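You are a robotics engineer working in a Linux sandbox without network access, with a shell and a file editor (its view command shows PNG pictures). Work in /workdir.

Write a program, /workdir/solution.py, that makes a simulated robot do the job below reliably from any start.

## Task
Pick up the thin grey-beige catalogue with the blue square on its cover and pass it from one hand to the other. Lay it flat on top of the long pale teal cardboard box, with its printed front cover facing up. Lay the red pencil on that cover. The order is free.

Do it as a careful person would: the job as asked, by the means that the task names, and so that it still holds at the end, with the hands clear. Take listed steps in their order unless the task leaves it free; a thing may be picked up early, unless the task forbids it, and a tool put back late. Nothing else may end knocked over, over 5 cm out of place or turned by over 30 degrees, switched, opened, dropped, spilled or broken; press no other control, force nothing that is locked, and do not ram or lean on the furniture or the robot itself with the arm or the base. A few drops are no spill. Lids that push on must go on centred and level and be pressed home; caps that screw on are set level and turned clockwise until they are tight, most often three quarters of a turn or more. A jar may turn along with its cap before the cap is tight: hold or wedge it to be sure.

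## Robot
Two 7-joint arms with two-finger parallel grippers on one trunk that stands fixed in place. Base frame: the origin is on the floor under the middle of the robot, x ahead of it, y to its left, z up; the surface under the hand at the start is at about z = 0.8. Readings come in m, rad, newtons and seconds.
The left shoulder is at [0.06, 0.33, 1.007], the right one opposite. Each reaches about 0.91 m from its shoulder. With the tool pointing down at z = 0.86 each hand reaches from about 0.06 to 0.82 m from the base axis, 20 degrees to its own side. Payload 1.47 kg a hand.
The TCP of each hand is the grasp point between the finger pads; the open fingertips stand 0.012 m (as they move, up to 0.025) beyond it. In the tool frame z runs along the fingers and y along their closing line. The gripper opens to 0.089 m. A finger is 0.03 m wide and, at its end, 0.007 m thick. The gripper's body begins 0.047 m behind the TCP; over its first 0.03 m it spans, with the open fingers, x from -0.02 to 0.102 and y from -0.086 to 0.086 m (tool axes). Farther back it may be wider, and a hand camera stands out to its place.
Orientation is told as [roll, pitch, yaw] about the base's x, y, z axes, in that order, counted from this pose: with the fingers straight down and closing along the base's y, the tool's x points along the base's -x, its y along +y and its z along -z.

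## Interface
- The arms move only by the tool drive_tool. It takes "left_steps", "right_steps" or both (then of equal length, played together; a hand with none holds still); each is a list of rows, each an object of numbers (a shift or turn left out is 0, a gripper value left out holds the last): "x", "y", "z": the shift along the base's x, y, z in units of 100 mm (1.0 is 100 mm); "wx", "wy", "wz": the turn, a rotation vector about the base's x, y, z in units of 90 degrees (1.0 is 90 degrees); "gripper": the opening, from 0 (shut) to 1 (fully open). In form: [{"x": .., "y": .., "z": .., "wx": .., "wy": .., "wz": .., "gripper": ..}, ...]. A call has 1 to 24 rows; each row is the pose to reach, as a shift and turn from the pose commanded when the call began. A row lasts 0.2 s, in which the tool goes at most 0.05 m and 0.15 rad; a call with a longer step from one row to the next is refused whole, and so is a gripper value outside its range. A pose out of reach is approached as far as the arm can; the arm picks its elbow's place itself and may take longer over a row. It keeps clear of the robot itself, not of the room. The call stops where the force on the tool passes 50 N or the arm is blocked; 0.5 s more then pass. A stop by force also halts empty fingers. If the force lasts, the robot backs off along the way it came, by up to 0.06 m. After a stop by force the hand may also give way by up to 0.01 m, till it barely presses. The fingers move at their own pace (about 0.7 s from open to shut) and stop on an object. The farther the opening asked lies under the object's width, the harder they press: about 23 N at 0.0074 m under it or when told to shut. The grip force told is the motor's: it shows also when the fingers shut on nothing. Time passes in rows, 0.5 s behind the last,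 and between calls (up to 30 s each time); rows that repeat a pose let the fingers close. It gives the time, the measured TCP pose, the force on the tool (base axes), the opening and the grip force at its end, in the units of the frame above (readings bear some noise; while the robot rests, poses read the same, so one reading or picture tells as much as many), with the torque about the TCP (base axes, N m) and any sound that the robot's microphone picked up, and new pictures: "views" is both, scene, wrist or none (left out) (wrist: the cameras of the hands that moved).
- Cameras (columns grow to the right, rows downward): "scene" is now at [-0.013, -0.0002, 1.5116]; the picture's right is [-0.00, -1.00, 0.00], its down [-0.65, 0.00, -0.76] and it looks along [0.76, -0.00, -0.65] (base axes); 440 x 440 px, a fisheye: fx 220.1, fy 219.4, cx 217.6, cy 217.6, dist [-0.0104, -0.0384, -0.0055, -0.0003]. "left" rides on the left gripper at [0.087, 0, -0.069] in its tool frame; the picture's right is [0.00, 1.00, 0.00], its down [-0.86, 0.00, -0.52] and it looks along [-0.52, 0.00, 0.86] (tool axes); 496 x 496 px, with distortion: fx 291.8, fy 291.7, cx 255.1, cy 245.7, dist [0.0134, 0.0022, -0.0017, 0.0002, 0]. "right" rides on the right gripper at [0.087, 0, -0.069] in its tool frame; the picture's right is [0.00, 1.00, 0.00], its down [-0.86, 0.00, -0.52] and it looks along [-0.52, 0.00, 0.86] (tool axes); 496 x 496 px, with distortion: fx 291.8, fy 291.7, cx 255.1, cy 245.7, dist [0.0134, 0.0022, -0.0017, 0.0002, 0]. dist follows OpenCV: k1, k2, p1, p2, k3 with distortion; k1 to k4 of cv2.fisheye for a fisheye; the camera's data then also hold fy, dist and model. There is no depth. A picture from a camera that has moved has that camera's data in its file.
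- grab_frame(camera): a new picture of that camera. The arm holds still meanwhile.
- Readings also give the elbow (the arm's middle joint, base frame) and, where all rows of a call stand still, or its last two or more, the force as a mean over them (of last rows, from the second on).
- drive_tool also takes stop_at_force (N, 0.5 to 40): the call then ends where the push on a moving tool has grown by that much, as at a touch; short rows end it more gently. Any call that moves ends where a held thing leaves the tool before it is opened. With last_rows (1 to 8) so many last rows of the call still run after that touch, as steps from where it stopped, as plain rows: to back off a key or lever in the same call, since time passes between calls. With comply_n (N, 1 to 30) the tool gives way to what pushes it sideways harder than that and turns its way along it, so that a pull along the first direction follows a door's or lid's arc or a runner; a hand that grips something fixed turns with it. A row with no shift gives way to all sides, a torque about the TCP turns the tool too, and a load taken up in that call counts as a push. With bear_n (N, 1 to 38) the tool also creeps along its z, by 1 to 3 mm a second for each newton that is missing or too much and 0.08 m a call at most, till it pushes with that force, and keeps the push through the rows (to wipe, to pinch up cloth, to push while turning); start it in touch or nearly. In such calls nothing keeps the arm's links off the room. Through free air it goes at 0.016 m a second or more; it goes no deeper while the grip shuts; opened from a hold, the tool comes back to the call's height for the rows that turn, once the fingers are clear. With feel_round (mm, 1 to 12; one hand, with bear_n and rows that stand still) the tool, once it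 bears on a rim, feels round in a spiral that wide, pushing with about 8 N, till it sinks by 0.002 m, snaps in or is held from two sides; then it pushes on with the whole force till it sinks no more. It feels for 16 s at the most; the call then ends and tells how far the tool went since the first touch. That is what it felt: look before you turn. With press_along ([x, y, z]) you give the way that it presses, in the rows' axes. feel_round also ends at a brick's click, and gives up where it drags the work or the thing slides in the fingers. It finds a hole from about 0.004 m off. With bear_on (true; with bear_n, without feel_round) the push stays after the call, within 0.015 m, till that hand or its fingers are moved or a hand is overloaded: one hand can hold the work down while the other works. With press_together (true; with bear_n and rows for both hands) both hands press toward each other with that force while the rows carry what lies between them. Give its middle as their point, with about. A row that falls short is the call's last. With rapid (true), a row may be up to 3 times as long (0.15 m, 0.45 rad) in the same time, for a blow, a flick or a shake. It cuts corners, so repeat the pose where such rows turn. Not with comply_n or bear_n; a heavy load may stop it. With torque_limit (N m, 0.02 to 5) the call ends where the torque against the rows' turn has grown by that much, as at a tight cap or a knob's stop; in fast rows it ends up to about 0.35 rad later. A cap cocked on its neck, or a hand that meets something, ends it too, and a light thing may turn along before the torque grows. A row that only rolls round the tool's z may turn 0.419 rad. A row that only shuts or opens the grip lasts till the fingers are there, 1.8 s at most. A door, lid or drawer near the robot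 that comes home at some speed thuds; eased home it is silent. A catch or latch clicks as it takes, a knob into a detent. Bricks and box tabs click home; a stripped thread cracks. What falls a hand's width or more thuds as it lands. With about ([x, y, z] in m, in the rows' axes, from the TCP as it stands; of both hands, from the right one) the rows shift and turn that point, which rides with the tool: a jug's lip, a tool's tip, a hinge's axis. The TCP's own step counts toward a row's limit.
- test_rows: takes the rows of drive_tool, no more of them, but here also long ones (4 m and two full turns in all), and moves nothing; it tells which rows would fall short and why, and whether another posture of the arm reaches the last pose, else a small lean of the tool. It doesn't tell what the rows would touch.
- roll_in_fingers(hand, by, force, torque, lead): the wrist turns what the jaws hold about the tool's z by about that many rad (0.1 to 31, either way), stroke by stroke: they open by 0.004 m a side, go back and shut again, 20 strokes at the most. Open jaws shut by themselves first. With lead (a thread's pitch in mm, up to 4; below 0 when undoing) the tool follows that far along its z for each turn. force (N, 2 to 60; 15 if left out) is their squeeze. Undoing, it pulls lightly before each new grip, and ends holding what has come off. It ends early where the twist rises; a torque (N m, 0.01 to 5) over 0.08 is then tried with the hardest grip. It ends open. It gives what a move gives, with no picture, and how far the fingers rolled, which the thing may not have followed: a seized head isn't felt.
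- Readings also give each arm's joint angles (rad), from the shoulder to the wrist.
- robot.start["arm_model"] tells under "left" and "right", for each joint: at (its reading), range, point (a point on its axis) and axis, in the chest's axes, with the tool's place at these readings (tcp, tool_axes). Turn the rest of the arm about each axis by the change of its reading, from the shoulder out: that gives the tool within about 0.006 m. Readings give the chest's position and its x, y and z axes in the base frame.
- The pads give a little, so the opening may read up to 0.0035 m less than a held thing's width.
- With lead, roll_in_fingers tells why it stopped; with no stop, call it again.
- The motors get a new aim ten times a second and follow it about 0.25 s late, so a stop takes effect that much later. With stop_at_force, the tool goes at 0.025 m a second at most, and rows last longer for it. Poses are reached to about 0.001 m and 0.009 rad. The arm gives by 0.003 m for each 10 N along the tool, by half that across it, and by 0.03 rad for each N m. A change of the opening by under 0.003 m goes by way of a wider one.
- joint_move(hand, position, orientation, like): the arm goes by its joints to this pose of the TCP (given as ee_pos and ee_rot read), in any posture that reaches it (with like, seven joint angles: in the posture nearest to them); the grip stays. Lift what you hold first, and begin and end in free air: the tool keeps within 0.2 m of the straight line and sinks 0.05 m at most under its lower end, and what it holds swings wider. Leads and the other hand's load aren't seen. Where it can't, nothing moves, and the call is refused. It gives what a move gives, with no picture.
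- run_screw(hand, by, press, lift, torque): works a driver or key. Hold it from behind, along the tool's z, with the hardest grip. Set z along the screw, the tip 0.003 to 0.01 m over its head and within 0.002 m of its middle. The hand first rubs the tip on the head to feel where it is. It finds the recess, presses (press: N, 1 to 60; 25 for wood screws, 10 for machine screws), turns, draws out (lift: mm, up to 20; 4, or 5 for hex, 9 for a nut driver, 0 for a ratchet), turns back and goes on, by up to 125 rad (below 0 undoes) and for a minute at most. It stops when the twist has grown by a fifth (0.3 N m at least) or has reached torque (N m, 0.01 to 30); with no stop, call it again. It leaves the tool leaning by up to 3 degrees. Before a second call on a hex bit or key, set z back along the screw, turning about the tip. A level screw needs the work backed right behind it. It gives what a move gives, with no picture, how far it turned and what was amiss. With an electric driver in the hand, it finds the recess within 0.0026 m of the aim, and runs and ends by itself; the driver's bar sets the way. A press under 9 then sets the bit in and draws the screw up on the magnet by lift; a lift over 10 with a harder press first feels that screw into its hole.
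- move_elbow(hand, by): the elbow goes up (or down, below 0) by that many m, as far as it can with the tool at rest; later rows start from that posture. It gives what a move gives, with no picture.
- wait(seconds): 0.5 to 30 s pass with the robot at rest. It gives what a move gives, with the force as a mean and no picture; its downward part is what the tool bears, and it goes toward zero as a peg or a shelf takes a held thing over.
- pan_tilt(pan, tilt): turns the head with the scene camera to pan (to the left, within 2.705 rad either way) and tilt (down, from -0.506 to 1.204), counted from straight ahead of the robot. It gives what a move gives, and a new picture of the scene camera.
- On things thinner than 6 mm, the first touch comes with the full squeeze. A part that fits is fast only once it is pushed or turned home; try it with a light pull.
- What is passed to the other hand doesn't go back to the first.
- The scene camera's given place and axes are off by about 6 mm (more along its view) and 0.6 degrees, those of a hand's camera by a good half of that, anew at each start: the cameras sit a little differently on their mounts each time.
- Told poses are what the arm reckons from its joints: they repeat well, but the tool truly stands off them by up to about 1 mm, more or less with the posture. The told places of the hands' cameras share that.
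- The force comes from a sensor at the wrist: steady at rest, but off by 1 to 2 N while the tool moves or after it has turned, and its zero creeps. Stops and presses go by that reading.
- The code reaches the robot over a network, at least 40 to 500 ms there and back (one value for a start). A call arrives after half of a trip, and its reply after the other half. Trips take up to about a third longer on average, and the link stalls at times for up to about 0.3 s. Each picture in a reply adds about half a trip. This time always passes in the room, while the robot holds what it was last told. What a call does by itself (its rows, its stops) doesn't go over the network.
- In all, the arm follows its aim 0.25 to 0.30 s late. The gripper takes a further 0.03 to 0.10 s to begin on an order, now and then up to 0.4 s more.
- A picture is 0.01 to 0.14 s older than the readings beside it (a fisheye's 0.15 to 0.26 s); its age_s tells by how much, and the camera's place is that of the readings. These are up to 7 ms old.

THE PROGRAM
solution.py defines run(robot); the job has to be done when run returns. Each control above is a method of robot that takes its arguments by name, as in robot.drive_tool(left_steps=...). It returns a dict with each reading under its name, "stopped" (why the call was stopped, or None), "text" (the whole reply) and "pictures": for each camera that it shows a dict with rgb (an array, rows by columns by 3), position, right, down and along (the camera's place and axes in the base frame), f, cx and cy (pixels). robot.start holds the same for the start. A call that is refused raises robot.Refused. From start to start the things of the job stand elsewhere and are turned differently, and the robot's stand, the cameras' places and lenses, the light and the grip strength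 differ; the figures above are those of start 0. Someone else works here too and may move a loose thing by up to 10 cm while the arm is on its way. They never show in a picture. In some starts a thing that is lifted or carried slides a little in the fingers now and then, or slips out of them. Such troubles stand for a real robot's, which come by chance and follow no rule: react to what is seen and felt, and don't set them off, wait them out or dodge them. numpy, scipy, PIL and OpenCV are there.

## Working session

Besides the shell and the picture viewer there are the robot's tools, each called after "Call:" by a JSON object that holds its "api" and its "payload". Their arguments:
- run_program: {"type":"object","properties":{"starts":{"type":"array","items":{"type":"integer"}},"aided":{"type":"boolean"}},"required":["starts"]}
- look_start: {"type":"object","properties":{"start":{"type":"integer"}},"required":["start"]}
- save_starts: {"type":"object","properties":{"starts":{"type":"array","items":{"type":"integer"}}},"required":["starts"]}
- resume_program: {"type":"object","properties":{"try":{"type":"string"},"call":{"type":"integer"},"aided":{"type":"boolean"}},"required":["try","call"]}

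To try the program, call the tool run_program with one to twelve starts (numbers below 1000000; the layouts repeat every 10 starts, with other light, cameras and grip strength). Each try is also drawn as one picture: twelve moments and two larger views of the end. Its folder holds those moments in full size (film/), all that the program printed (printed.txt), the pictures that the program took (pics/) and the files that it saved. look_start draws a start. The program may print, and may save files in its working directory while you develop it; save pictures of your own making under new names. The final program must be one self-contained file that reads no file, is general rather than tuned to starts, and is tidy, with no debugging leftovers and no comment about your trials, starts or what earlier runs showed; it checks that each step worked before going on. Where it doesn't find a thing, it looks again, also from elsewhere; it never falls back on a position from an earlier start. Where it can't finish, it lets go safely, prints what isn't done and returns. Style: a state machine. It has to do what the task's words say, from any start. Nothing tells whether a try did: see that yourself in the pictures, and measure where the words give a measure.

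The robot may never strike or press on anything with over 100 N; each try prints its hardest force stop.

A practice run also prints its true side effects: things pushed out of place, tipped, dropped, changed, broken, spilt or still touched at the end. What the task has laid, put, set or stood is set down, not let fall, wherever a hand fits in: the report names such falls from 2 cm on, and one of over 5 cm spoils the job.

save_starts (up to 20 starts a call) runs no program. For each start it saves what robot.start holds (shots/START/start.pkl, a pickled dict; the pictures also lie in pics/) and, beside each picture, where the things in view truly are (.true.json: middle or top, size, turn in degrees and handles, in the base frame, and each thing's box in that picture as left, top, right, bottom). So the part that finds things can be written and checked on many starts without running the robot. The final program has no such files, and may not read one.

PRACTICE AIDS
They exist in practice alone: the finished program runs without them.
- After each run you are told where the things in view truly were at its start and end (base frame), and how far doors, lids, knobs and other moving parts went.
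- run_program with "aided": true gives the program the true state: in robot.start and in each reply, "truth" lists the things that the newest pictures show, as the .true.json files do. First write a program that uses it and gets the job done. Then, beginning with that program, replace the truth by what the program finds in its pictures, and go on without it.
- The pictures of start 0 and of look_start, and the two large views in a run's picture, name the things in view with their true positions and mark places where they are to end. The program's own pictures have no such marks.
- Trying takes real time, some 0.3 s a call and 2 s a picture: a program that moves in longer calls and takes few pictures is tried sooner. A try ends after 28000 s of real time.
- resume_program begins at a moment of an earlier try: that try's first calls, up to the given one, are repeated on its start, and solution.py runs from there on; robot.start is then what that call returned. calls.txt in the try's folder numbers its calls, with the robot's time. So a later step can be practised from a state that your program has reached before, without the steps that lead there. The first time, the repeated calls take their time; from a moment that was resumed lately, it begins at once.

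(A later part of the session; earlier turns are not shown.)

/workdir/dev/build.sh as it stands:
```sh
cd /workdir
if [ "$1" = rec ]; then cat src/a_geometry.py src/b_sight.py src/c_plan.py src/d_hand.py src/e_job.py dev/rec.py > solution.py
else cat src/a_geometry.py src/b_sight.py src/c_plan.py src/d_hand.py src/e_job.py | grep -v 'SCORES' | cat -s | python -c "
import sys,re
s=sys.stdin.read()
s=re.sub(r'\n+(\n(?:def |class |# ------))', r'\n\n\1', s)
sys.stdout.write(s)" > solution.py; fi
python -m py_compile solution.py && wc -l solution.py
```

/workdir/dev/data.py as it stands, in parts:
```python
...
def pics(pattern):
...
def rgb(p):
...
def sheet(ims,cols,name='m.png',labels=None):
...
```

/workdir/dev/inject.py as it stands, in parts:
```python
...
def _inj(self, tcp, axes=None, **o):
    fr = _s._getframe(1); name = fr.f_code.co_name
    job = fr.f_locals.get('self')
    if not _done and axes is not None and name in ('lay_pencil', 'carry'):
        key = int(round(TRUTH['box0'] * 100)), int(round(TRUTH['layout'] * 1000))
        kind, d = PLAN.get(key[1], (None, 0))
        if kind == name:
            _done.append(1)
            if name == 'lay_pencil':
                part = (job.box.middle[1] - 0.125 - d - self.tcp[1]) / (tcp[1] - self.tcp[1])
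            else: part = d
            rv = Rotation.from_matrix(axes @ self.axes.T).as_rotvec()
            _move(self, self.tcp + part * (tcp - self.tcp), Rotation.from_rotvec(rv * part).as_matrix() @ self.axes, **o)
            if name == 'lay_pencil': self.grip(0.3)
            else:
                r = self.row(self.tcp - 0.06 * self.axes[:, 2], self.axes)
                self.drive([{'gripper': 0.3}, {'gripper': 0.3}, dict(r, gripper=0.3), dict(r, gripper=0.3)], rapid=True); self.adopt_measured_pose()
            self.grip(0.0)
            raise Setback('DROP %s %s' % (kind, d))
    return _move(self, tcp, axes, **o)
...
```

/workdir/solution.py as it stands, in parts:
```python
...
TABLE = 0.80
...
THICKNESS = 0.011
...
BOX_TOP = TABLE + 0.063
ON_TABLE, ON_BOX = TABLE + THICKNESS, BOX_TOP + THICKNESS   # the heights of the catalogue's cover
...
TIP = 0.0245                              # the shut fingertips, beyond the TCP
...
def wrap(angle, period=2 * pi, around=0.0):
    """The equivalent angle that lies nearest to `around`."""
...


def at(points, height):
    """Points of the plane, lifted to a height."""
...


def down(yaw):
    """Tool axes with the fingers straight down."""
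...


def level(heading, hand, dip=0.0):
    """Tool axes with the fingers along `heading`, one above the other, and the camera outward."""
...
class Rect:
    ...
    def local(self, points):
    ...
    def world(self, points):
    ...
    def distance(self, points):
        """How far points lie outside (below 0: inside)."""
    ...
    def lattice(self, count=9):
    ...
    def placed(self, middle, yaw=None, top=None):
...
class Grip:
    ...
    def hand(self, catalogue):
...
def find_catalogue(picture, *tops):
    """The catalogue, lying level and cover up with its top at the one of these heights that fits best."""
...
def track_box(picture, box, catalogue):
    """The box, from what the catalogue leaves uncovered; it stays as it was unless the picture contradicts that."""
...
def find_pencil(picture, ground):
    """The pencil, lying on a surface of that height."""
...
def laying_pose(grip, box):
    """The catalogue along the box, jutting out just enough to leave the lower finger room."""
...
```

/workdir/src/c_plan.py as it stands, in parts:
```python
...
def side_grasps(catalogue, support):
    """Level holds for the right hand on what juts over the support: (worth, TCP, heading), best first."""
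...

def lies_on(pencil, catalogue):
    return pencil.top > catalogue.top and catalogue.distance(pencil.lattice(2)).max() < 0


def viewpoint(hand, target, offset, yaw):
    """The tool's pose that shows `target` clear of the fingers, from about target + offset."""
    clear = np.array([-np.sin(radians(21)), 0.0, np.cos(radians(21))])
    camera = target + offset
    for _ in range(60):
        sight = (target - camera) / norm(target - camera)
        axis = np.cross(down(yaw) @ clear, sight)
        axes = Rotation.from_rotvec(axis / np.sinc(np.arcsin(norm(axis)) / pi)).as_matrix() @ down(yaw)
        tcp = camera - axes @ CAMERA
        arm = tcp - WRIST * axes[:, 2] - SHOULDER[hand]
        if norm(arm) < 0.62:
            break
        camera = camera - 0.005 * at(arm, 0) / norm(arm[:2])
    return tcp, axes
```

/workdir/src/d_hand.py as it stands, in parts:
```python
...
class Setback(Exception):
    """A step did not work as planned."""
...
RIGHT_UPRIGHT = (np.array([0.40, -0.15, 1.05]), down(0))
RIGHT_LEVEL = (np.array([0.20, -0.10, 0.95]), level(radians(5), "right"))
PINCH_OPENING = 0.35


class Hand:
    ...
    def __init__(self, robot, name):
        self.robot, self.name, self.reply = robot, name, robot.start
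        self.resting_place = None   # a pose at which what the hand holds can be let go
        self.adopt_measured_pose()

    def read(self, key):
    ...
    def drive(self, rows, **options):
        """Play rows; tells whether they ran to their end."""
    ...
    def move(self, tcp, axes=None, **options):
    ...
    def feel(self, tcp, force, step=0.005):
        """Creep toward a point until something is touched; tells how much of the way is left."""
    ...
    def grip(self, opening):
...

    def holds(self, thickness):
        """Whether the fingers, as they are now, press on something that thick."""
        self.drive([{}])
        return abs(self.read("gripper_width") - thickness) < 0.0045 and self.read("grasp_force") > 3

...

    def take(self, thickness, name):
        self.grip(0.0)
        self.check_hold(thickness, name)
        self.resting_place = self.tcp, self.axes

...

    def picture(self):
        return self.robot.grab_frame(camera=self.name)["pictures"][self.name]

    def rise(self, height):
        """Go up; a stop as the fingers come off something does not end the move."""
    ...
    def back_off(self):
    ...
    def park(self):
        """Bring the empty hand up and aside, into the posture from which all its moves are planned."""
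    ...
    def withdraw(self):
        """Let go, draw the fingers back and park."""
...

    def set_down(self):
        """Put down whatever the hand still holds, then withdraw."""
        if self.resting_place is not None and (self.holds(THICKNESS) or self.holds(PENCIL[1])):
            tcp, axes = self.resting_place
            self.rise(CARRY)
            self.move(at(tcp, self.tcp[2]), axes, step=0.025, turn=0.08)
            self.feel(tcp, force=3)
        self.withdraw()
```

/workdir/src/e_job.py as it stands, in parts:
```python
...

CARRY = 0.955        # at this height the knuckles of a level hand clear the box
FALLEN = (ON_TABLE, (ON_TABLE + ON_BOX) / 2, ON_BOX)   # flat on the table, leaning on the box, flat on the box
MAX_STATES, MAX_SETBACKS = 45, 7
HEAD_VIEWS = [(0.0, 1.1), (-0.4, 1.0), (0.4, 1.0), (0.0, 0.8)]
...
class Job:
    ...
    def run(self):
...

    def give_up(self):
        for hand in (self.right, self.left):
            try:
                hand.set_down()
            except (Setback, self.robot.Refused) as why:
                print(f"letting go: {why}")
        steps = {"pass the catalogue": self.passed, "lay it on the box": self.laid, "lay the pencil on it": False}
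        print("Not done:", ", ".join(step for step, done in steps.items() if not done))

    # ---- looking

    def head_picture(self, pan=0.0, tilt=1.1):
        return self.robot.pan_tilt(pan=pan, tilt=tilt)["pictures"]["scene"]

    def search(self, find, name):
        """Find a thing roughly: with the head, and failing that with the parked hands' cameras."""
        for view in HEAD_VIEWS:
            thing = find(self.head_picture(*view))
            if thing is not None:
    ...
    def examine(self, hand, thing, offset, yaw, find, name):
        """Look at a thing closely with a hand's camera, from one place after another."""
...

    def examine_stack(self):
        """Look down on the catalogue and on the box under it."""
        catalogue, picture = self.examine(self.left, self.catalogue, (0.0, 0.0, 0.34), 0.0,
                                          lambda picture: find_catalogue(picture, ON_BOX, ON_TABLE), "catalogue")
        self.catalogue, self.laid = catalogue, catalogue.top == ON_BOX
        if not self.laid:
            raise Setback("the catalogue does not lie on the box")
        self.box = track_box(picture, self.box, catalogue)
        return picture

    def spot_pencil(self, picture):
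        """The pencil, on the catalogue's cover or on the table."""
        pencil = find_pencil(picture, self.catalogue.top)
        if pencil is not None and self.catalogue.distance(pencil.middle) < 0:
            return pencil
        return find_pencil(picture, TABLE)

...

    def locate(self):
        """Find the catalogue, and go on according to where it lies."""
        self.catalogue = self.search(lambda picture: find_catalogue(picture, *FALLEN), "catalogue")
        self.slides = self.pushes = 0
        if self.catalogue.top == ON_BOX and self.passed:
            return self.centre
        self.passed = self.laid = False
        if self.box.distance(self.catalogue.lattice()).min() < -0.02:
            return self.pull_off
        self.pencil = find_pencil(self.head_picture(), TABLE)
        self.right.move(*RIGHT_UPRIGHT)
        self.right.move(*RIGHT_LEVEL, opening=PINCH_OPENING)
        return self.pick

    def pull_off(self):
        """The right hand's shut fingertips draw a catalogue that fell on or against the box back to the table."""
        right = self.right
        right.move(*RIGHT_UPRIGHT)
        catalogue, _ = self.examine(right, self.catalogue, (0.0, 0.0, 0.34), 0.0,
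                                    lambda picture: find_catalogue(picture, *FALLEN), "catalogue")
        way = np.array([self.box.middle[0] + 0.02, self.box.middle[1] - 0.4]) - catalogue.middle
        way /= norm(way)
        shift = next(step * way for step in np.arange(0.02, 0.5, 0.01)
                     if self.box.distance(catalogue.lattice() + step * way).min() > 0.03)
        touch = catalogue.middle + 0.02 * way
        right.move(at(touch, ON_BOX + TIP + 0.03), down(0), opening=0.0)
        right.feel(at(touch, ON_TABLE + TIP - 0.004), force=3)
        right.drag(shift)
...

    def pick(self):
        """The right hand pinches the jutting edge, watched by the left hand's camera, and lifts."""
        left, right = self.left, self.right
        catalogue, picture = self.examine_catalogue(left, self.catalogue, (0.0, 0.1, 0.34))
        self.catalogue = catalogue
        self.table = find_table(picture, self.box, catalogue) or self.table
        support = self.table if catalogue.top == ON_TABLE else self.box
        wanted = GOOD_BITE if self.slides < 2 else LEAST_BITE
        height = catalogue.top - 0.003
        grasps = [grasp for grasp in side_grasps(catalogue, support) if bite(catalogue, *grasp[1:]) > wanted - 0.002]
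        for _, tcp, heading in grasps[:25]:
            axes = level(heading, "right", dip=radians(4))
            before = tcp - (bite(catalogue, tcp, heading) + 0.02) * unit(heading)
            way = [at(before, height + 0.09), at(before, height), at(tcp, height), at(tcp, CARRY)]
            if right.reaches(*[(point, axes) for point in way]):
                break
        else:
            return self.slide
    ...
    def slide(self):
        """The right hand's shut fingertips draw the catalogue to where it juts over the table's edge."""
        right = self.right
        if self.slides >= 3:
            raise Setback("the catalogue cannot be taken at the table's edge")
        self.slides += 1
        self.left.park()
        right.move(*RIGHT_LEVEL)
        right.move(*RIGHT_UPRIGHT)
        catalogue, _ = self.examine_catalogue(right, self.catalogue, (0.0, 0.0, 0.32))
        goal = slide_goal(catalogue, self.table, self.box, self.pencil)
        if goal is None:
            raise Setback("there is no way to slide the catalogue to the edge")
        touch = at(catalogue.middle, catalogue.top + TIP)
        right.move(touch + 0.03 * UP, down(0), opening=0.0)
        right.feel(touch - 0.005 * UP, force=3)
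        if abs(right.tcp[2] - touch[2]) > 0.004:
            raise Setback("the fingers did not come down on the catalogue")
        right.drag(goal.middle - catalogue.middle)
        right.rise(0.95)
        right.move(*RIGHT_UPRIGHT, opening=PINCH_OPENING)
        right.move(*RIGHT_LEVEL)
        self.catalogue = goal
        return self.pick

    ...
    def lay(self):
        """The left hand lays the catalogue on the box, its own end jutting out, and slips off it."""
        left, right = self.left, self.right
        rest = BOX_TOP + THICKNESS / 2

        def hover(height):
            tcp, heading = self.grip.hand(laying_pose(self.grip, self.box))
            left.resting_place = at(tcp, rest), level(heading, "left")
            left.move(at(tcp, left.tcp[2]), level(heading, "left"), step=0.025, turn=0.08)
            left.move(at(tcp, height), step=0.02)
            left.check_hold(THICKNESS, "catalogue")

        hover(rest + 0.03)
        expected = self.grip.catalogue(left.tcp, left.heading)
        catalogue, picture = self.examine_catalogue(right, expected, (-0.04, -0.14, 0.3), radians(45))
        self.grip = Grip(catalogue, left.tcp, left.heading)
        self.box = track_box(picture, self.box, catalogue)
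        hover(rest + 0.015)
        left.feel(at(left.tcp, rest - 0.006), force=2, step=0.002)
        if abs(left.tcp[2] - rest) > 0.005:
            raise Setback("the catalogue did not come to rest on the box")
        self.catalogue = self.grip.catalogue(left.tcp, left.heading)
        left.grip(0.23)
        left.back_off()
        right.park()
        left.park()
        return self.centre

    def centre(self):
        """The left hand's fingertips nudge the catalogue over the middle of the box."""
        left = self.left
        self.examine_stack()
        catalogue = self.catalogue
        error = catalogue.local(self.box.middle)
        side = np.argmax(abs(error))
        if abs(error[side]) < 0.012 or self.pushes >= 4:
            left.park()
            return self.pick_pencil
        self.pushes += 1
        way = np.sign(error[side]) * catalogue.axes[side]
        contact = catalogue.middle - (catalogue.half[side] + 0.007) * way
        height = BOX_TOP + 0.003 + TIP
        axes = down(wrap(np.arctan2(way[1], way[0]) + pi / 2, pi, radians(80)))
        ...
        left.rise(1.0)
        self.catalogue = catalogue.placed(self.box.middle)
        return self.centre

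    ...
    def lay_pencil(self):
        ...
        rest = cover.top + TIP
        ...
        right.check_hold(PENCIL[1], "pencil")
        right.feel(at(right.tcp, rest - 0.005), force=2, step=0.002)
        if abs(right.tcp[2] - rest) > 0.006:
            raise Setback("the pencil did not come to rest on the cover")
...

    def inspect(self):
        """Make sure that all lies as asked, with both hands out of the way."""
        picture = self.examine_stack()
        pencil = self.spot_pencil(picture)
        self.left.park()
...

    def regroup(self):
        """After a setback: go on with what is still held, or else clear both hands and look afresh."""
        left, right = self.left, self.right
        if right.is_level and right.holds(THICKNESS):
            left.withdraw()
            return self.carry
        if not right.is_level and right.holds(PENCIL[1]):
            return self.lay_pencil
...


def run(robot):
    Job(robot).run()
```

```bash
cd /workdir; grep -h "TEXT.*reach" runs/01[6-9]_start*/log.txt | sed 's/.*can: //' | sed 's/(1 is at the shoulder)//' | sort | uniq -c | sort -rn | head -12 | cut -c1-150; python - <<'E'
j=open('src/e_job.py').read()
a=j.index("    def locate(self):"); b=j.index("    def pick(self):")
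j=j[:a]+'''    def locate(self):
        """Find the catalogue, and go on according to how it lies."""
        rough = self.search(lambda picture: find_catalogue(picture, ON_TABLE, ON_BOX), "catalogue")
        self.pencil = find_pencil(self.head_picture(), TABLE)
        catalogue, _ = self.examine(self.left, rough, PICK_VIEW, 0.0,
                                    lambda picture: find_catalogue(picture, ON_TABLE, LEANING, ON_BOX), "catalogue")
        self.catalogue, self.slides, self.pushes = catalogue, 0, 0
        if self.laid and catalogue.top == ON_BOX:
            return self.centre
        self.passed = self.laid = False
        if catalogue.top > ON_TABLE and self.box.distance(catalogue.lattice()).min() < 0:
            return self.push_off
        self.catalogue.top = ON_TABLE
        self.right.move(*RIGHT_UPRIGHT)
        self.right.move(*RIGHT_LEVEL, opening=PINCH_OPENING)
        return self.pick

    def push_off(self):
        """The left hand's fingertips push a catalogue that fell on or against the box back to the table."""
        way = -self.box.axes[0]
        behind = next(point for point in self.catalogue.middle - np.arange(0, 0.3, 0.005)[:, None] * way
                      if self.catalogue.distance(point) > 0.02)
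        self.left.nudge(behind, way, self.box.local(behind)[0] + self.box.half[0] + 0.04, BOX_TOP)
        self.left.park()
        return self.locate

'''+j[b:]
j=j.replace("FALLEN = (ON_TABLE, (ON_TABLE + ON_BOX) / 2, ON_BOX)   # flat on the table, leaning on the box, flat on the box\n","LEANING = (ON_TABLE + ON_BOX) / 2   # the mean height of a catalogue that leans on the box\nPICK_VIEW, TOP_VIEW = (0.0, 0.1, 0.34), (0.0, 0.0, 0.34)   # camera places, counted from the thing looked at\n")
j=j.replace("self.catalogue, (0.0, 0.1, 0.34))","self.catalogue, PICK_VIEW)").replace("(0.0, 0.0, 0.34), 0.0,","TOP_VIEW, 0.0,").replace("self.catalogue, (0.0, 0.0, 0.32))","self.catalogue, TOP_VIEW)")
j=j.replace("        support = self.table if catalogue.top == ON_TABLE else self.box\n","").replace("side_grasps(catalogue, support)","side_grasps(catalogue, self.table)")
j=j.replace('''        self.catalogue, self.laid = catalogue, catalogue.top == ON_BOX
        if not self.laid:
''','''        self.catalogue = catalogue
        if catalogue.top != ON_BOX:
''').replace("find_catalogue(picture, ON_BOX, ON_TABLE)","find_catalogue(picture, ON_TABLE, LEANING, ON_BOX)")
j=j.replace('''        left.grip(0.23)
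''','''        left.grip(0.23)
        self.laid = True
''')
a=j.index("        contact = catalogue.middle - (catalogue.half"); b=j.index("        self.catalogue = catalogue.placed(self.box.middle)")
j=j[:a]+'''        left.nudge(catalogue.middle - (catalogue.half[side] + 0.007) * way, way, abs(error[side]), BOX_TOP)
'''+j[b:]
j=j.replace('''        right.feel(at(right.tcp, rest - 0.005), force=2, step=0.002)
        if abs(right.tcp[2] - rest) > 0.006:''','''        right.feel(at(right.tcp, rest - 0.007), force=2, step=0.002)
        if right.tcp[2] < rest - 0.005:''')
a=j.index("        picture = self.examine_stack()\n        pencil"); b=j.index("    def regroup")
j=j[:a]+'''        pencil = self.spot_pencil(self.examine_stack())
        if pencil is None:
            pencil, _ = self.examine(self.left, self.catalogue, PICK_VIEW, 0.0, self.spot_pencil, "pencil")
        self.left.park()
        if self.box.distance(self.catalogue.middle) > -0.03:
            raise Setback("the catalogue does not lie squarely on the box")
        if pencil.top < ON_BOX or self.catalogue.distance(pencil.middle) > -0.04:
            raise Setback("the pencil does not lie well on the cover")
        return None

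'''+j[b:]
open('src/e_job.py','w').write(j)
h=open('src/d_hand.py').read()
h=h.replace('''    def picture(self):''','''    def nudge(self, start, way, distance, surface):
        """Push with the flat of the shut fingers, from `start` along `way`, just above a surface."""
        height = surface + 0.003 + TIP
        axes = down(wrap(np.arctan2(way[1], way[0]) + pi / 2, pi, radians(80)))
        self.move(at(start - 0.015 * way, height + 0.07), axes, opening=0.0)
        if self.feel(at(self.tcp, height), force=3) < 0.003:
            self.feel(at(start + distance * way, height), force=8)
            self.move(self.tcp - at(0.01 * way, 0))
        self.rise(1.0)

    def picture(self):''')
open('src/d_hand.py','w').write(h)
c=open('src/c_plan.py').read()
a=c.index("def lies_on"); b=c.index("def viewpoint"); c=c[:a]+c[b:]
open('src/c_plan.py','w').write(c)
E
bash dev/build.sh rec
(echo "PLANS={0:('carry',0.6),2:('carry',0.9),5:('carry',0.5),9:('carry',1.0),7:('carry',0.8),1:('carry',0.05)}"; cat dev/inject.py) >> solution.py
```

```text
      2 row 2 (row 2: the arm would meet the robot's body; short by 0.014 m and 0.087 rad)
      2 row 1 (row 1: the arm would meet the robot's body; short by 0.039 m and 0.0 rad)
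      2 row 1 (row 1: the arm would meet the robot's body; short by 0.038 m and 0.0 rad)
      1 row 9 (row 9: joint 3, 7 at its end ; short by 0.008 m and 0.035 rad)
      1 row 6 (row 6: the arm would meet the robot's body; short by 0.005 m and 0.0 rad)
      1 row 6 (row 6: joint 1 at its end ; short by 0.015 m and 0.017 rad)
      1 row 5 (row 5: the arm would meet the robot's body; short by 0.008 m and 0.0 rad)
      1 row 5 (row 5: the arm would meet the robot's body; short by 0.007 m and 0.0 rad)
      1 row 4 (row 4: the arm would meet the robot's body; short by 0.005 m and 0.0 rad)
      1 row 4 (row 4: the arm would meet the robot's body; short by 0.004 m and 0.0 rad)
      1 row 3 (row 3: the arm would meet the robot's body; short by 0.016 m and 0.105 rad)
      1 row 2 (row 2: the arm would meet the robot's body; short by 0.026 m and 0.017 rad)
1043 solution.py
```

Call:
{"api": "run_program", "payload": {"starts": [30,31,32,25,37,29], "aided": true}}

```text
start 30: the program ran to its end; ended at 295 s after 154 calls; force stops 0; side effects: catalogue was dropped, not set down; picture: runs/020_start30/film.png
truly, at the start (base frame, m): spares catalogue middle [0.367, -0.104, 0.805], turned 165.0 degrees; buttonhole kit box lid middle [0.37, 0.22, 0.834], turned -90.0 degrees; pencil middle [0.457, -0.324, 0.804], turned -69.0 degrees; leather tab middle [0.61, 0.215, 0.801], turned -83.0 degrees; leather strap middle [0.625, 0.275, 0.801], turned -95.0 degrees; leather panel middle [0.62, -0.25, 0.801], turned -87.0 degrees; heavy thread spool middle [0.72, 0.175, 0.822], turned -90.0 degrees; leather strap middle [0.63, 0.335, 0.801], turned -86.0 degrees; leather wax tin middle [0.61, -0.4, 0.811], turned -90.0 degrees; empty bobbin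 middle [0.76, 0.258, 0.809], turned -90.0 degrees; empty bobbin middle [0.76, 0.29, 0.809], turned -90.0 degrees; bobbin tray middle [0.76, 0.29, 0.806], turned -94.0 degrees; full bobbin middle [0.76, 0.322, 0.809], turned -90.0 degrees; sponge middle [0.62, -0.53, 0.816]
truly, at the end (base frame, m): spares catalogue middle [0.458, 0.055, 0.851], turned 165.0 degrees; buttonhole kit box lid middle [0.37, 0.22, 0.834], turned -90.0 degrees; pencil middle [0.457, -0.324, 0.804], turned -69.0 degrees; leather wax tin middle [0.61, -0.4, 0.811], turned -90.0 degrees; leather strap middle [0.63, 0.335, 0.801], turned -86.0 degrees; sponge middle [0.62, -0.53, 0.816]; leather strap middle [0.625, 0.275, 0.801], turned -95.0 degrees; leather tab middle [0.61, 0.215, 0.801], turned -83.0 degrees; leather panel middle [0.62, -0.25, 0.801], turned -87.0 degrees
locate: the catalogue is not where it was | locate: the catalogue is not where it was | locate: the catalogue is not where it was | locate: the catalogue is not where it was | locate: the catalogue is not where it was | Not done: pass the catalogue, lay it on the box, lay the pencil on it cpu 112

start 31: the program ran to its end; ended at 199 s after 94 calls; force stops 8, the hardest at 61 N; side effects: none; picture: runs/020_start31/film.png
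truly, at the start (base frame, m): spares catalogue middle [0.346, -0.175, 0.805], turned 86.0 degrees; buttonhole kit box lid middle [0.37, 0.17, 0.834], turned -90.0 degrees; pencil middle [0.465, -0.448, 0.804], turned -92.0 degrees; leather panel middle [0.62, -0.3, 0.801], turned -87.0 degrees; leather wax tin middle [0.61, -0.45, 0.811], turned -90.0 degrees; leather tab middle [0.61, 0.165, 0.801], turned -83.0 degrees; heavy thread spool middle [0.72, 0.125, 0.822], turned -90.0 degrees; sponge middle [0.62, -0.58, 0.816]; leather strap middle [0.625, 0.225, 0.801], turned -95.0 degrees; nail brush middle [0.77, -0.28, 0.817], turned -85.0 degrees; dip dish middle [0.77, -0.42, 0.815], turned -90.0 degrees; leather strap middle [0.63, 0.285, 0.801], turned -86.0 degrees
truly, at the end (base frame, m): spares catalogue middle [0.346, -0.175, 0.805], turned 86.0 degrees; buttonhole kit box lid middle [0.37, 0.17, 0.834], turned -90.0 degrees; pencil middle [0.465, -0.448, 0.804], turned -92.0 degrees; leather wax tin middle [0.61, -0.45, 0.811], turned -90.0 degrees; leather strap middle [0.63, 0.285, 0.801], turned -86.0 degrees; leather panel middle [0.62, -0.3, 0.801], turned -87.0 degrees; sponge middle [0.62, -0.58, 0.816]; leather strap middle [0.625, 0.225, 0.801], turned -95.0 degrees
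d its limit at 57 N (the readings are from after the stop) (hand on the other arm); the commanded pose is now the measured one | locate: the right hand was stopped: stopped in row 4 (left hand): the force on the tool passed its limit at 55 N (the readings are from after the stop) (hand on the other arm); the commanded pose is now the measured one | Not done: pass the catalogue, lay it on the box, lay the pencil on it cpu 37

start 32: the program ran to its end; ended at 315 s after 185 calls; force stops 0; side effects: none; picture: runs/020_start32/film.png
truly, at the start (base frame, m): spares catalogue middle [0.322, -0.074, 0.805], turned 179.0 degrees; buttonhole kit box lid middle [0.32, 0.22, 0.834], turned -90.0 degrees; pencil middle [0.401, -0.226, 0.804], turned -26.0 degrees; leather tab middle [0.56, 0.215, 0.801], turned -83.0 degrees; leather strap middle [0.575, 0.275, 0.801], turned -95.0 degrees; leather panel middle [0.57, -0.25, 0.801], turned -87.0 degrees; leather strap middle [0.58, 0.335, 0.801], turned -86.0 degrees; heavy thread spool middle [0.67, 0.175, 0.822], turned -90.0 degrees; leather wax tin middle [0.56, -0.4, 0.811], turned -90.0 degrees; empty bobbin middle [0.71, 0.258, 0.809], turned -90.0 degrees; empty bobbin middle [0.71, 0.29, 0.809], turned -90.0 degrees; bobbin tray middle [0.71, 0.29, 0.806], turned -94.0 degrees; full bobbin middle [0.71, 0.322, 0.809], turned -90.0 degrees; nail brush middle [0.72, -0.23, 0.817], turned -85.0 degrees; sponge middle [0.57, -0.53, 0.816]
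truly, at the end (base frame, m): spares catalogue middle [0.325, -0.057, 0.805], turned 166.0 degrees; buttonhole kit box lid middle [0.32, 0.22, 0.834], turned -90.0 degrees; pencil middle [0.401, -0.226, 0.804], turned -26.0 degrees; leather wax tin middle [0.56, -0.4, 0.811], turned -90.0 degrees; leather strap middle [0.58, 0.335, 0.801], turned -86.0 degrees; sponge middle [0.57, -0.53, 0.816]; leather strap middle [0.575, 0.275, 0.801], turned -95.0 degrees; leather panel middle [0.57, -0.25, 0.801], turned -87.0 degrees; leather tab middle [0.56, 0.215, 0.801], turned -83.0 degrees
hand_over: the catalogue is not where it was | hand_over: the catalogue is not where it was | hand_over: the catalogue is not where it was | hand_over: the catalogue is not where it was | hand_over: the catalogue is not where it was | Not done: pass the catalogue, lay it on the box, lay the pencil on it cpu 45

start 25: the program ran to its end; ended at 394 s after 154 calls; force stops 0; side effects: none; picture: runs/020_start25/film.png
truly, at the start (base frame, m): spares catalogue middle [0.313, -0.024, 0.805], turned 169.0 degrees; buttonhole kit box lid middle [0.32, 0.22, 0.834], turned -90.0 degrees; pencil middle [0.308, -0.273, 0.804], turned 51.0 degrees; leather tab middle [0.56, 0.215, 0.801], turned -83.0 degrees; leather panel middle [0.57, -0.25, 0.801], turned -87.0 degrees; heavy thread spool middle [0.67, 0.175, 0.822], turned -90.0 degrees; leather strap middle [0.575, 0.275, 0.801], turned -95.0 degrees; leather wax tin middle [0.56, -0.4, 0.811], turned -90.0 degrees; leather strap middle [0.58, 0.335, 0.801], turned -86.0 degrees; empty bobbin middle [0.71, 0.258, 0.809], turned -90.0 degrees; nail brush middle [0.72, -0.23, 0.817], turned -85.0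 degrees; bobbin tray middle [0.71, 0.29, 0.806], turned -94.0 degrees; dip dish middle [0.72, -0.37, 0.815], turned -90.0 degrees; sponge middle [0.57, -0.53, 0.816]
truly, at the end (base frame, m): spares catalogue middle [0.323, 0.221, 0.868], turned -89.0 degrees; buttonhole kit box lid middle [0.32, 0.222, 0.834], turned -90.0 degrees; pencil middle [0.321, 0.228, 0.878], turned 90.0 degrees; leather wax tin middle [0.56, -0.4, 0.811], turned -90.0 degrees; leather strap middle [0.58, 0.335, 0.801], turned -86.0 degrees; sponge middle [0.57, -0.53, 0.816]; leather strap middle [0.575, 0.275, 0.801], turned -95.0 degrees; leather tab middle [0.56, 0.215, 0.801], turned -83.0 degrees; leather panel middle [0.57, -0.25, 0.801], turned -87.0 degrees
truly, parts that move: knee lever turns from 0 (shut) to 12 (open) degrees: -0 at the start, -0 to -0 on the way, -0 at the end
carry: DROP carry 0.5 | DONE cpu 43

start 37: the program ran to its end; ended at 232 s after 93 calls; force stops 0; side effects: none; picture: runs/020_start37/film.png
truly, at the start (base frame, m): spares catalogue middle [0.262, -0.162, 0.805], turned -173.0 degrees; buttonhole kit box lid middle [0.27, 0.22, 0.834], turned -90.0 degrees; pencil middle [0.428, -0.074, 0.804], turned -66.0 degrees; leather tab middle [0.51, 0.215, 0.801], turned -83.0 degrees; heavy thread spool middle [0.62, 0.175, 0.822], turned -90.0 degrees; leather strap middle [0.525, 0.275, 0.801], turned -95.0 degrees; leather panel middle [0.52, -0.25, 0.801], turned -87.0 degrees; leather strap middle [0.53, 0.335, 0.801], turned -86.0 degrees; empty bobbin middle [0.66, 0.258, 0.809], turned -90.0 degrees; empty bobbin middle [0.66, 0.29, 0.809], turned -90.0 degrees; bobbin tray middle [0.66, 0.29, 0.806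], turned -94.0 degrees; leather wax tin middle [0.51, -0.4, 0.811], turned -90.0 degrees; nail brush middle [0.67, -0.23, 0.817], turned -85.0 degrees; dip dish middle [0.67, -0.37, 0.815], turned -90.0 degrees; sewing machine plug middle [0.835, 0.09, 0.845], turned -90.0 degrees; sponge middle [0.52, -0.53, 0.816]
truly, at the end (base frame, m): spares catalogue middle [0.262, -0.162, 0.805], turned -173.0 degrees; buttonhole kit box lid middle [0.27, 0.22, 0.834], turned -90.0 degrees; pencil middle [0.428, -0.074, 0.804], turned -66.0 degrees; leather wax tin middle [0.51, -0.4, 0.811], turned -90.0 degrees; leather strap middle [0.53, 0.335, 0.801], turned -86.0 degrees; sponge middle [0.52, -0.53, 0.816]; leather strap middle [0.525, 0.275, 0.801], turned -95.0 degrees; leather panel middle [0.52, -0.25, 0.801], turned -87.0 degrees; leather tab middle [0.51, 0.215, 0.801], turned -83.0 degrees; bobbin tray middle [0.66, 0.29, 0.806], turned -94.0 degrees; repair ticket middle [0.684, 0.515, 0.801], its own corners [[0.632, 0.547, 0.8], [0.637, 0.477, 0.8], [0.737, 0.484, 0.8], [0.732, 0.554, 0.8]], 100% lying open; dip dish middle [0.67, -0.37, 0.815], turned -90.0 degrees; heavy thread spool middle [0.62, 0.175, 0.822], turned -90.0 degrees
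locate: the right hand was stopped: out of reach | locate: the right hand was stopped: out of reach | locate: the right hand was stopped: out of reach | locate: the right hand was stopped: out of reach | locate: the right hand was stopped: out of reach | Not done: pass the catalogue, lay it on the box, lay the pencil on it cpu 73

start 29: the program ran to its end; ended at 342 s after 165 calls; force stops 0; side effects: none; picture: runs/020_start29/film.png
truly, at the start (base frame, m): spares catalogue middle [0.36, -0.054, 0.805], turned 171.0 degrees; buttonhole kit box lid middle [0.37, 0.22, 0.834], turned -90.0 degrees; pencil middle [0.33, -0.304, 0.804], turned -135.0 degrees; leather panel middle [0.62, -0.25, 0.801], turned -87.0 degrees; leather wax tin middle [0.61, -0.4, 0.811], turned -90.0 degrees; nail brush middle [0.77, -0.23, 0.817], turned -85.0 degrees; leather tab middle [0.61, 0.215, 0.801], turned -83.0 degrees; dip dish middle [0.77, -0.37, 0.815], turned -90.0 degrees; leather strap middle [0.625, 0.275, 0.801], turned -95.0 degrees; sponge middle [0.62, -0.53, 0.816]; heavy thread spool middle [0.72, 0.175, 0.822], turned -90.0 degrees; leather strap middle [0.63, 0.335, 0.801], turned -86.0 degrees; sewing machine oil bottle middle [0.9, -0.37, 0.856], turned -90.0 degrees; empty bobbin middle [0.76, 0.258, 0.809], turned -90.0 degrees; empty bobbin middle [0.76, 0.29, 0.809], turned -90.0 degrees; bobbin tray middle [0.76, 0.29, 0.806], turned -94.0 degrees
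truly, at the end (base frame, m): spares catalogue middle [0.392, -0.039, 0.805], turned -180.0 degrees; buttonhole kit box lid middle [0.368, 0.218, 0.834], turned -90.0 degrees; pencil middle [0.33, -0.304, 0.804], turned -135.0 degrees; leather wax tin middle [0.61, -0.4, 0.811], turned -90.0 degrees; leather strap middle [0.63, 0.335, 0.801], turned -86.0 degrees; sponge middle [0.62, -0.53, 0.816]; leather strap middle [0.625, 0.275, 0.801], turned -95.0 degrees; leather tab middle [0.61, 0.215, 0.801], turned -83.0 degrees; leather panel middle [0.62, -0.25, 0.801], turned -87.0 degrees
hand_over: the catalogue is not where it was | hand_over: the catalogue is not where it was | hand_over: the catalogue is not where it was | hand_over: the catalogue is not where it was | hand_over: the catalogue is not where it was | Not done: pass the catalogue, lay it on the box, lay the pencil on it cpu 44
```

```bash
cd /workdir; for s in 32 29; do echo == $s; awk '/DROP/{f=1} f' runs/020_start$s/log.txt | grep -v "TEST\|PIC\|find_table\|regroup\|find_pencil" | grep "SEE\|TRUE\|^[a-z]\|TEXT\|carry" | sed 's/ q\[[^]]*\]//; s/ F\[[^]]*\]//; s/ T\[[^]]*\]//; s/, / /g; s/^ *//' | cut -c1-110 | awk '/hand_over:/{exit} {print}' | tail -14; done; cd dev; cat > t5.py <<'E'
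from data import *
ims=[]
for r,w in (('020_start32','hand_over'),('020_start29','hand_over'),('020_start30','locate')):
    P=[p for p in pics(r) if p['where']==w and p['cam']=='left']; ims.append(rgb(P[1]))
sheet(ims,3)
E
python t5.py
```

```text
== 32
carry: DROP carry 0.9
#61 t135 carry R p[0.217 0.054 0.955] r[-1.56 0.0 2.47] w0.0151 g28 
#62 t136 carry R p[0.217 0.054 0.955] r[-1.56 0.0 2.47] w0.0151 g28 
#64 t138 carry R p[0.261 0.122 0.955] r[-1.56 0.0 2.57] w0.0151 g28 
#64 TRUE catalogue [0.34 0.235 0.912] -148 t21
#65 t140 carry R p[0.261 0.121 0.955] r[-1.56 0.0 2.56] w0.0151 g28 
#  SEE find_catalogue uid 15 NONE score 0.44 
#  SEE find_catalogue uid 16 NONE score 0.50 
#  SEE find_catalogue uid 17 NONE score 0.50 
#  SEE find_catalogue uid 18 NONE score 0.44 
== 29
carry: DROP carry 1.0
#36 t82 carry R p[0.263 0.088 0.955] r[-1.56 -0.01 2.46] w0.0144 g21 
#37 t83 carry R p[0.263 0.088 0.955] r[-1.56 -0.01 2.46] w0.0144 g22 
#39 t85 carry R p[0.301 0.134 0.955] r[-1.56 -0.0 2.47] w0.0144 g21 
#39 TRUE catalogue [0.388 0.233 0.913] -143 t21
#40 t86 carry R p[0.301 0.135 0.955] r[-1.57 0.0 2.47] w0.0144 g20 
#  SEE find_catalogue uid 11 NONE score 0.49 
#  SEE find_catalogue uid 12 NONE score 0.54 
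#  SEE find_catalogue uid 13 NONE score 0.49 
#  SEE find_catalogue uid 14 NONE score 0.44 
```

View /workdir/pics/m.png

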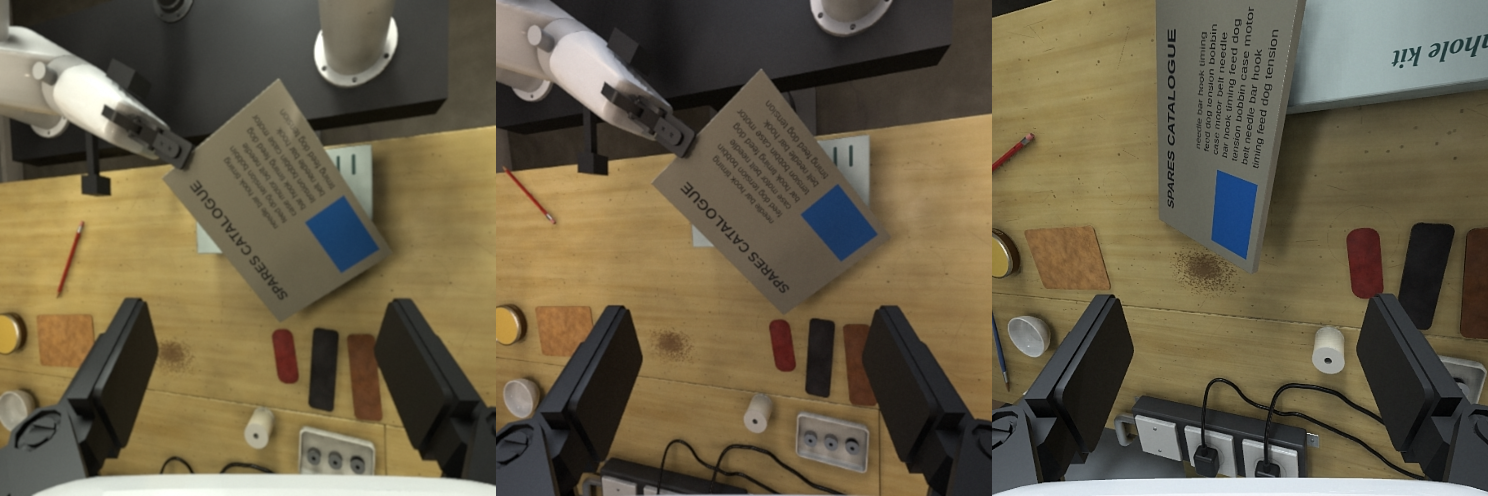

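```bash
cd /workdir; python - <<'E'
j=open('src/e_job.py').read()
a=j.index("    def locate(self):"); b=j.index("    def push_off(self):")
j=j[:a]+'''    def locate(self):
        """Find the catalogue, and go on according to how it lies."""
        rough = self.search(lambda picture: find_catalogue(picture, ON_TABLE, ON_BOX), "catalogue")
        self.pencil = find_pencil(self.head_picture(), TABLE)
        self.catalogue, self.slides, self.pushes = rough.placed(rough.middle, top=ON_TABLE), 0, 0
        if self.box.distance(rough.lattice()).min() < 0:
            try:
                self.catalogue, _ = self.examine_from_above(rough)
            except Setback:
                self.catalogue.top = LEANING
            if self.catalogue.top > ON_TABLE:
                return self.centre if self.laid and self.catalogue.top == ON_BOX else self.push_off
            self.left.park()
        self.passed = self.laid = False
        self.right.move(*RIGHT_UPRIGHT)
        self.right.move(*RIGHT_LEVEL, opening=PINCH_OPENING)
        return self.pick

'''+j[b:]
a=j.index("        way = -self.box.axes[0]"); b=j.index("        self.left.park()\n        return self.locate\n\n    def pick(")
j=j[:a]+'''        box, self.passed, self.laid = self.box, False, False
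        across = np.clip(box.local(self.catalogue.middle)[1], -box.half[1], box.half[1])
        along = box.local(self.catalogue.lattice(2))[:, 0].max() + 0.03
        self.left.nudge(box.world((along, across)), -box.axes[0], along + box.half[0] + 0.04, BOX_TOP)
'''+j[b:]
a=j.index("    def examine_stack(self):"); b=j.index("    def spot_pencil")
j=j[:a]+'''    def examine_from_above(self, expected):
        """The catalogue, and whether it lies on the table, leans on the box or lies on it."""
        return self.examine(self.left, expected, TOP_VIEW, 0.0,
                            lambda picture: find_catalogue(picture, ON_TABLE, LEANING, ON_BOX), "catalogue")

    def examine_stack(self):
        """Look down on the catalogue and on the box under it."""
        self.catalogue, picture = self.examine_from_above(self.catalogue)
        if self.catalogue.top != ON_BOX:
            raise Setback("the catalogue does not lie on the box")
        self.box = track_box(picture, self.box, self.catalogue)
        return picture

'''+j[b:]
a=j.index("    def give_up(self):"); b=j.index("        steps = {")
j=j[:a]+'''    def give_up(self):
        try:
            self.clear_hands()
        except (Setback, self.robot.Refused) as why:
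            print(f"clear_hands: {why}")
'''+j[b:]
j=j.replace('''    # ---- looking
''','''    def clear_hands(self):
        """Put down what is still held, and park both hands."""
        left, right = self.left, self.right
        if self.passed and left.loaded():
            right.withdraw()
            left.set_down(*self.laying_place())
            self.laid = True
        left.withdraw()
        if right.loaded():
            right.set_down(*right.taken_at)
        right.withdraw()

    def laying_place(self):
        """The left hand's pose when the catalogue that it holds rests on the box."""
        tcp, heading = self.grip.hand(laying_pose(self.grip, self.box))
        return at(tcp, BOX_TOP + THICKNESS / 2), level(heading, "left")

    # ---- looking
''')
j=j.replace('''            tcp, heading = self.grip.hand(laying_pose(self.grip, self.box))
            left.resting_place = at(tcp, rest), level(heading, "left")
            left.move(at(tcp, left.tcp[2]), level(heading, "left"), step=0.025, turn=0.08)
''','''            tcp, axes = self.laying_place()
            left.move(at(tcp, left.tcp[2]), axes, step=0.025, turn=0.08)
''')
a=j.index("    def regroup(self):"); b=j.index("def run(robot)")
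j=j[:a]+'''    def regroup(self):
        """After a setback: clear both hands and look afresh."""
        self.clear_hands()
        return self.survey if self.box is None else self.locate


'''+j[b:]
open('src/e_job.py','w').write(j)
h=open('src/d_hand.py').read()
h=h.replace("        self.resting_place = None   # a pose at which what the hand holds can be let go\n","        self.taken_at = None\n").replace("self.resting_place = self.tcp, self.axes","self.taken_at = self.tcp, self.axes")
a=h.index("    def holds(self"); b=h.index("    def take(self")
h=h[:a]+'''    def loaded(self):
        """Whether the fingers, as they are now, press on something."""
        self.drive([{}])
        return self.read("gripper_width") > 0.003 and self.read("grasp_force") > 3

    def check_hold(self, thickness, name):
        if not (self.loaded() and -0.004 < self.read("gripper_width") - thickness < 0.0025):
            raise Setback(f"the {self.name} hand has no good hold of the {name}")

'''+h[b:]
a=h.index("    def set_down(self")
h=h[:a]+'''    def set_down(self, tcp, axes):
        """Bring what the hand holds over that pose, and lower it until it touches."""
        if norm((self.tcp - tcp)[:2]) > 0.01:
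            self.rise(CARRY)
            self.move(at(tcp, self.tcp[2]), axes, step=0.025, turn=0.08)
        self.feel(tcp, force=4)


'''
h=h.replace("PINCH_OPENING = 0.35\n","PINCH_OPENING = 0.35\nCARRY = 0.955   # at this height the knuckles of a level hand clear the box\n")
open('src/d_hand.py','w').write(h)
j=open('src/e_job.py').read()
j=j.replace("CARRY = 0.955        # at this height the knuckles of a level hand clear the box\n","")
open('src/e_job.py','w').write(j)
i=open('dev/inject.py').read()
i=i.replace("name in ('lay_pencil', 'carry')","name in ('lay_pencil', 'carry', 'hover')").replace("            self.grip(0.0)\n","            if name == 'hover': self.back_off()\n            self.grip(0.0)\n")
i=i.replace("            if name == 'lay_pencil': self.grip(0.3)","            if d == 0.11: raise Setback('FAKE ' + name)\n            if name == 'lay_pencil': self.grip(0.3)")
open('dev/inject.py','w').write(i)
E
bash dev/build.sh rec
(echo "PLANS={0:('carry',0.6),2:('carry',0.9),9:('carry',1.0),7:('carry',0.8),1:('hover',0.11),3:('hover',0.5)}"; cat dev/inject.py) >> solution.py
```

```text
1051 solution.py
```

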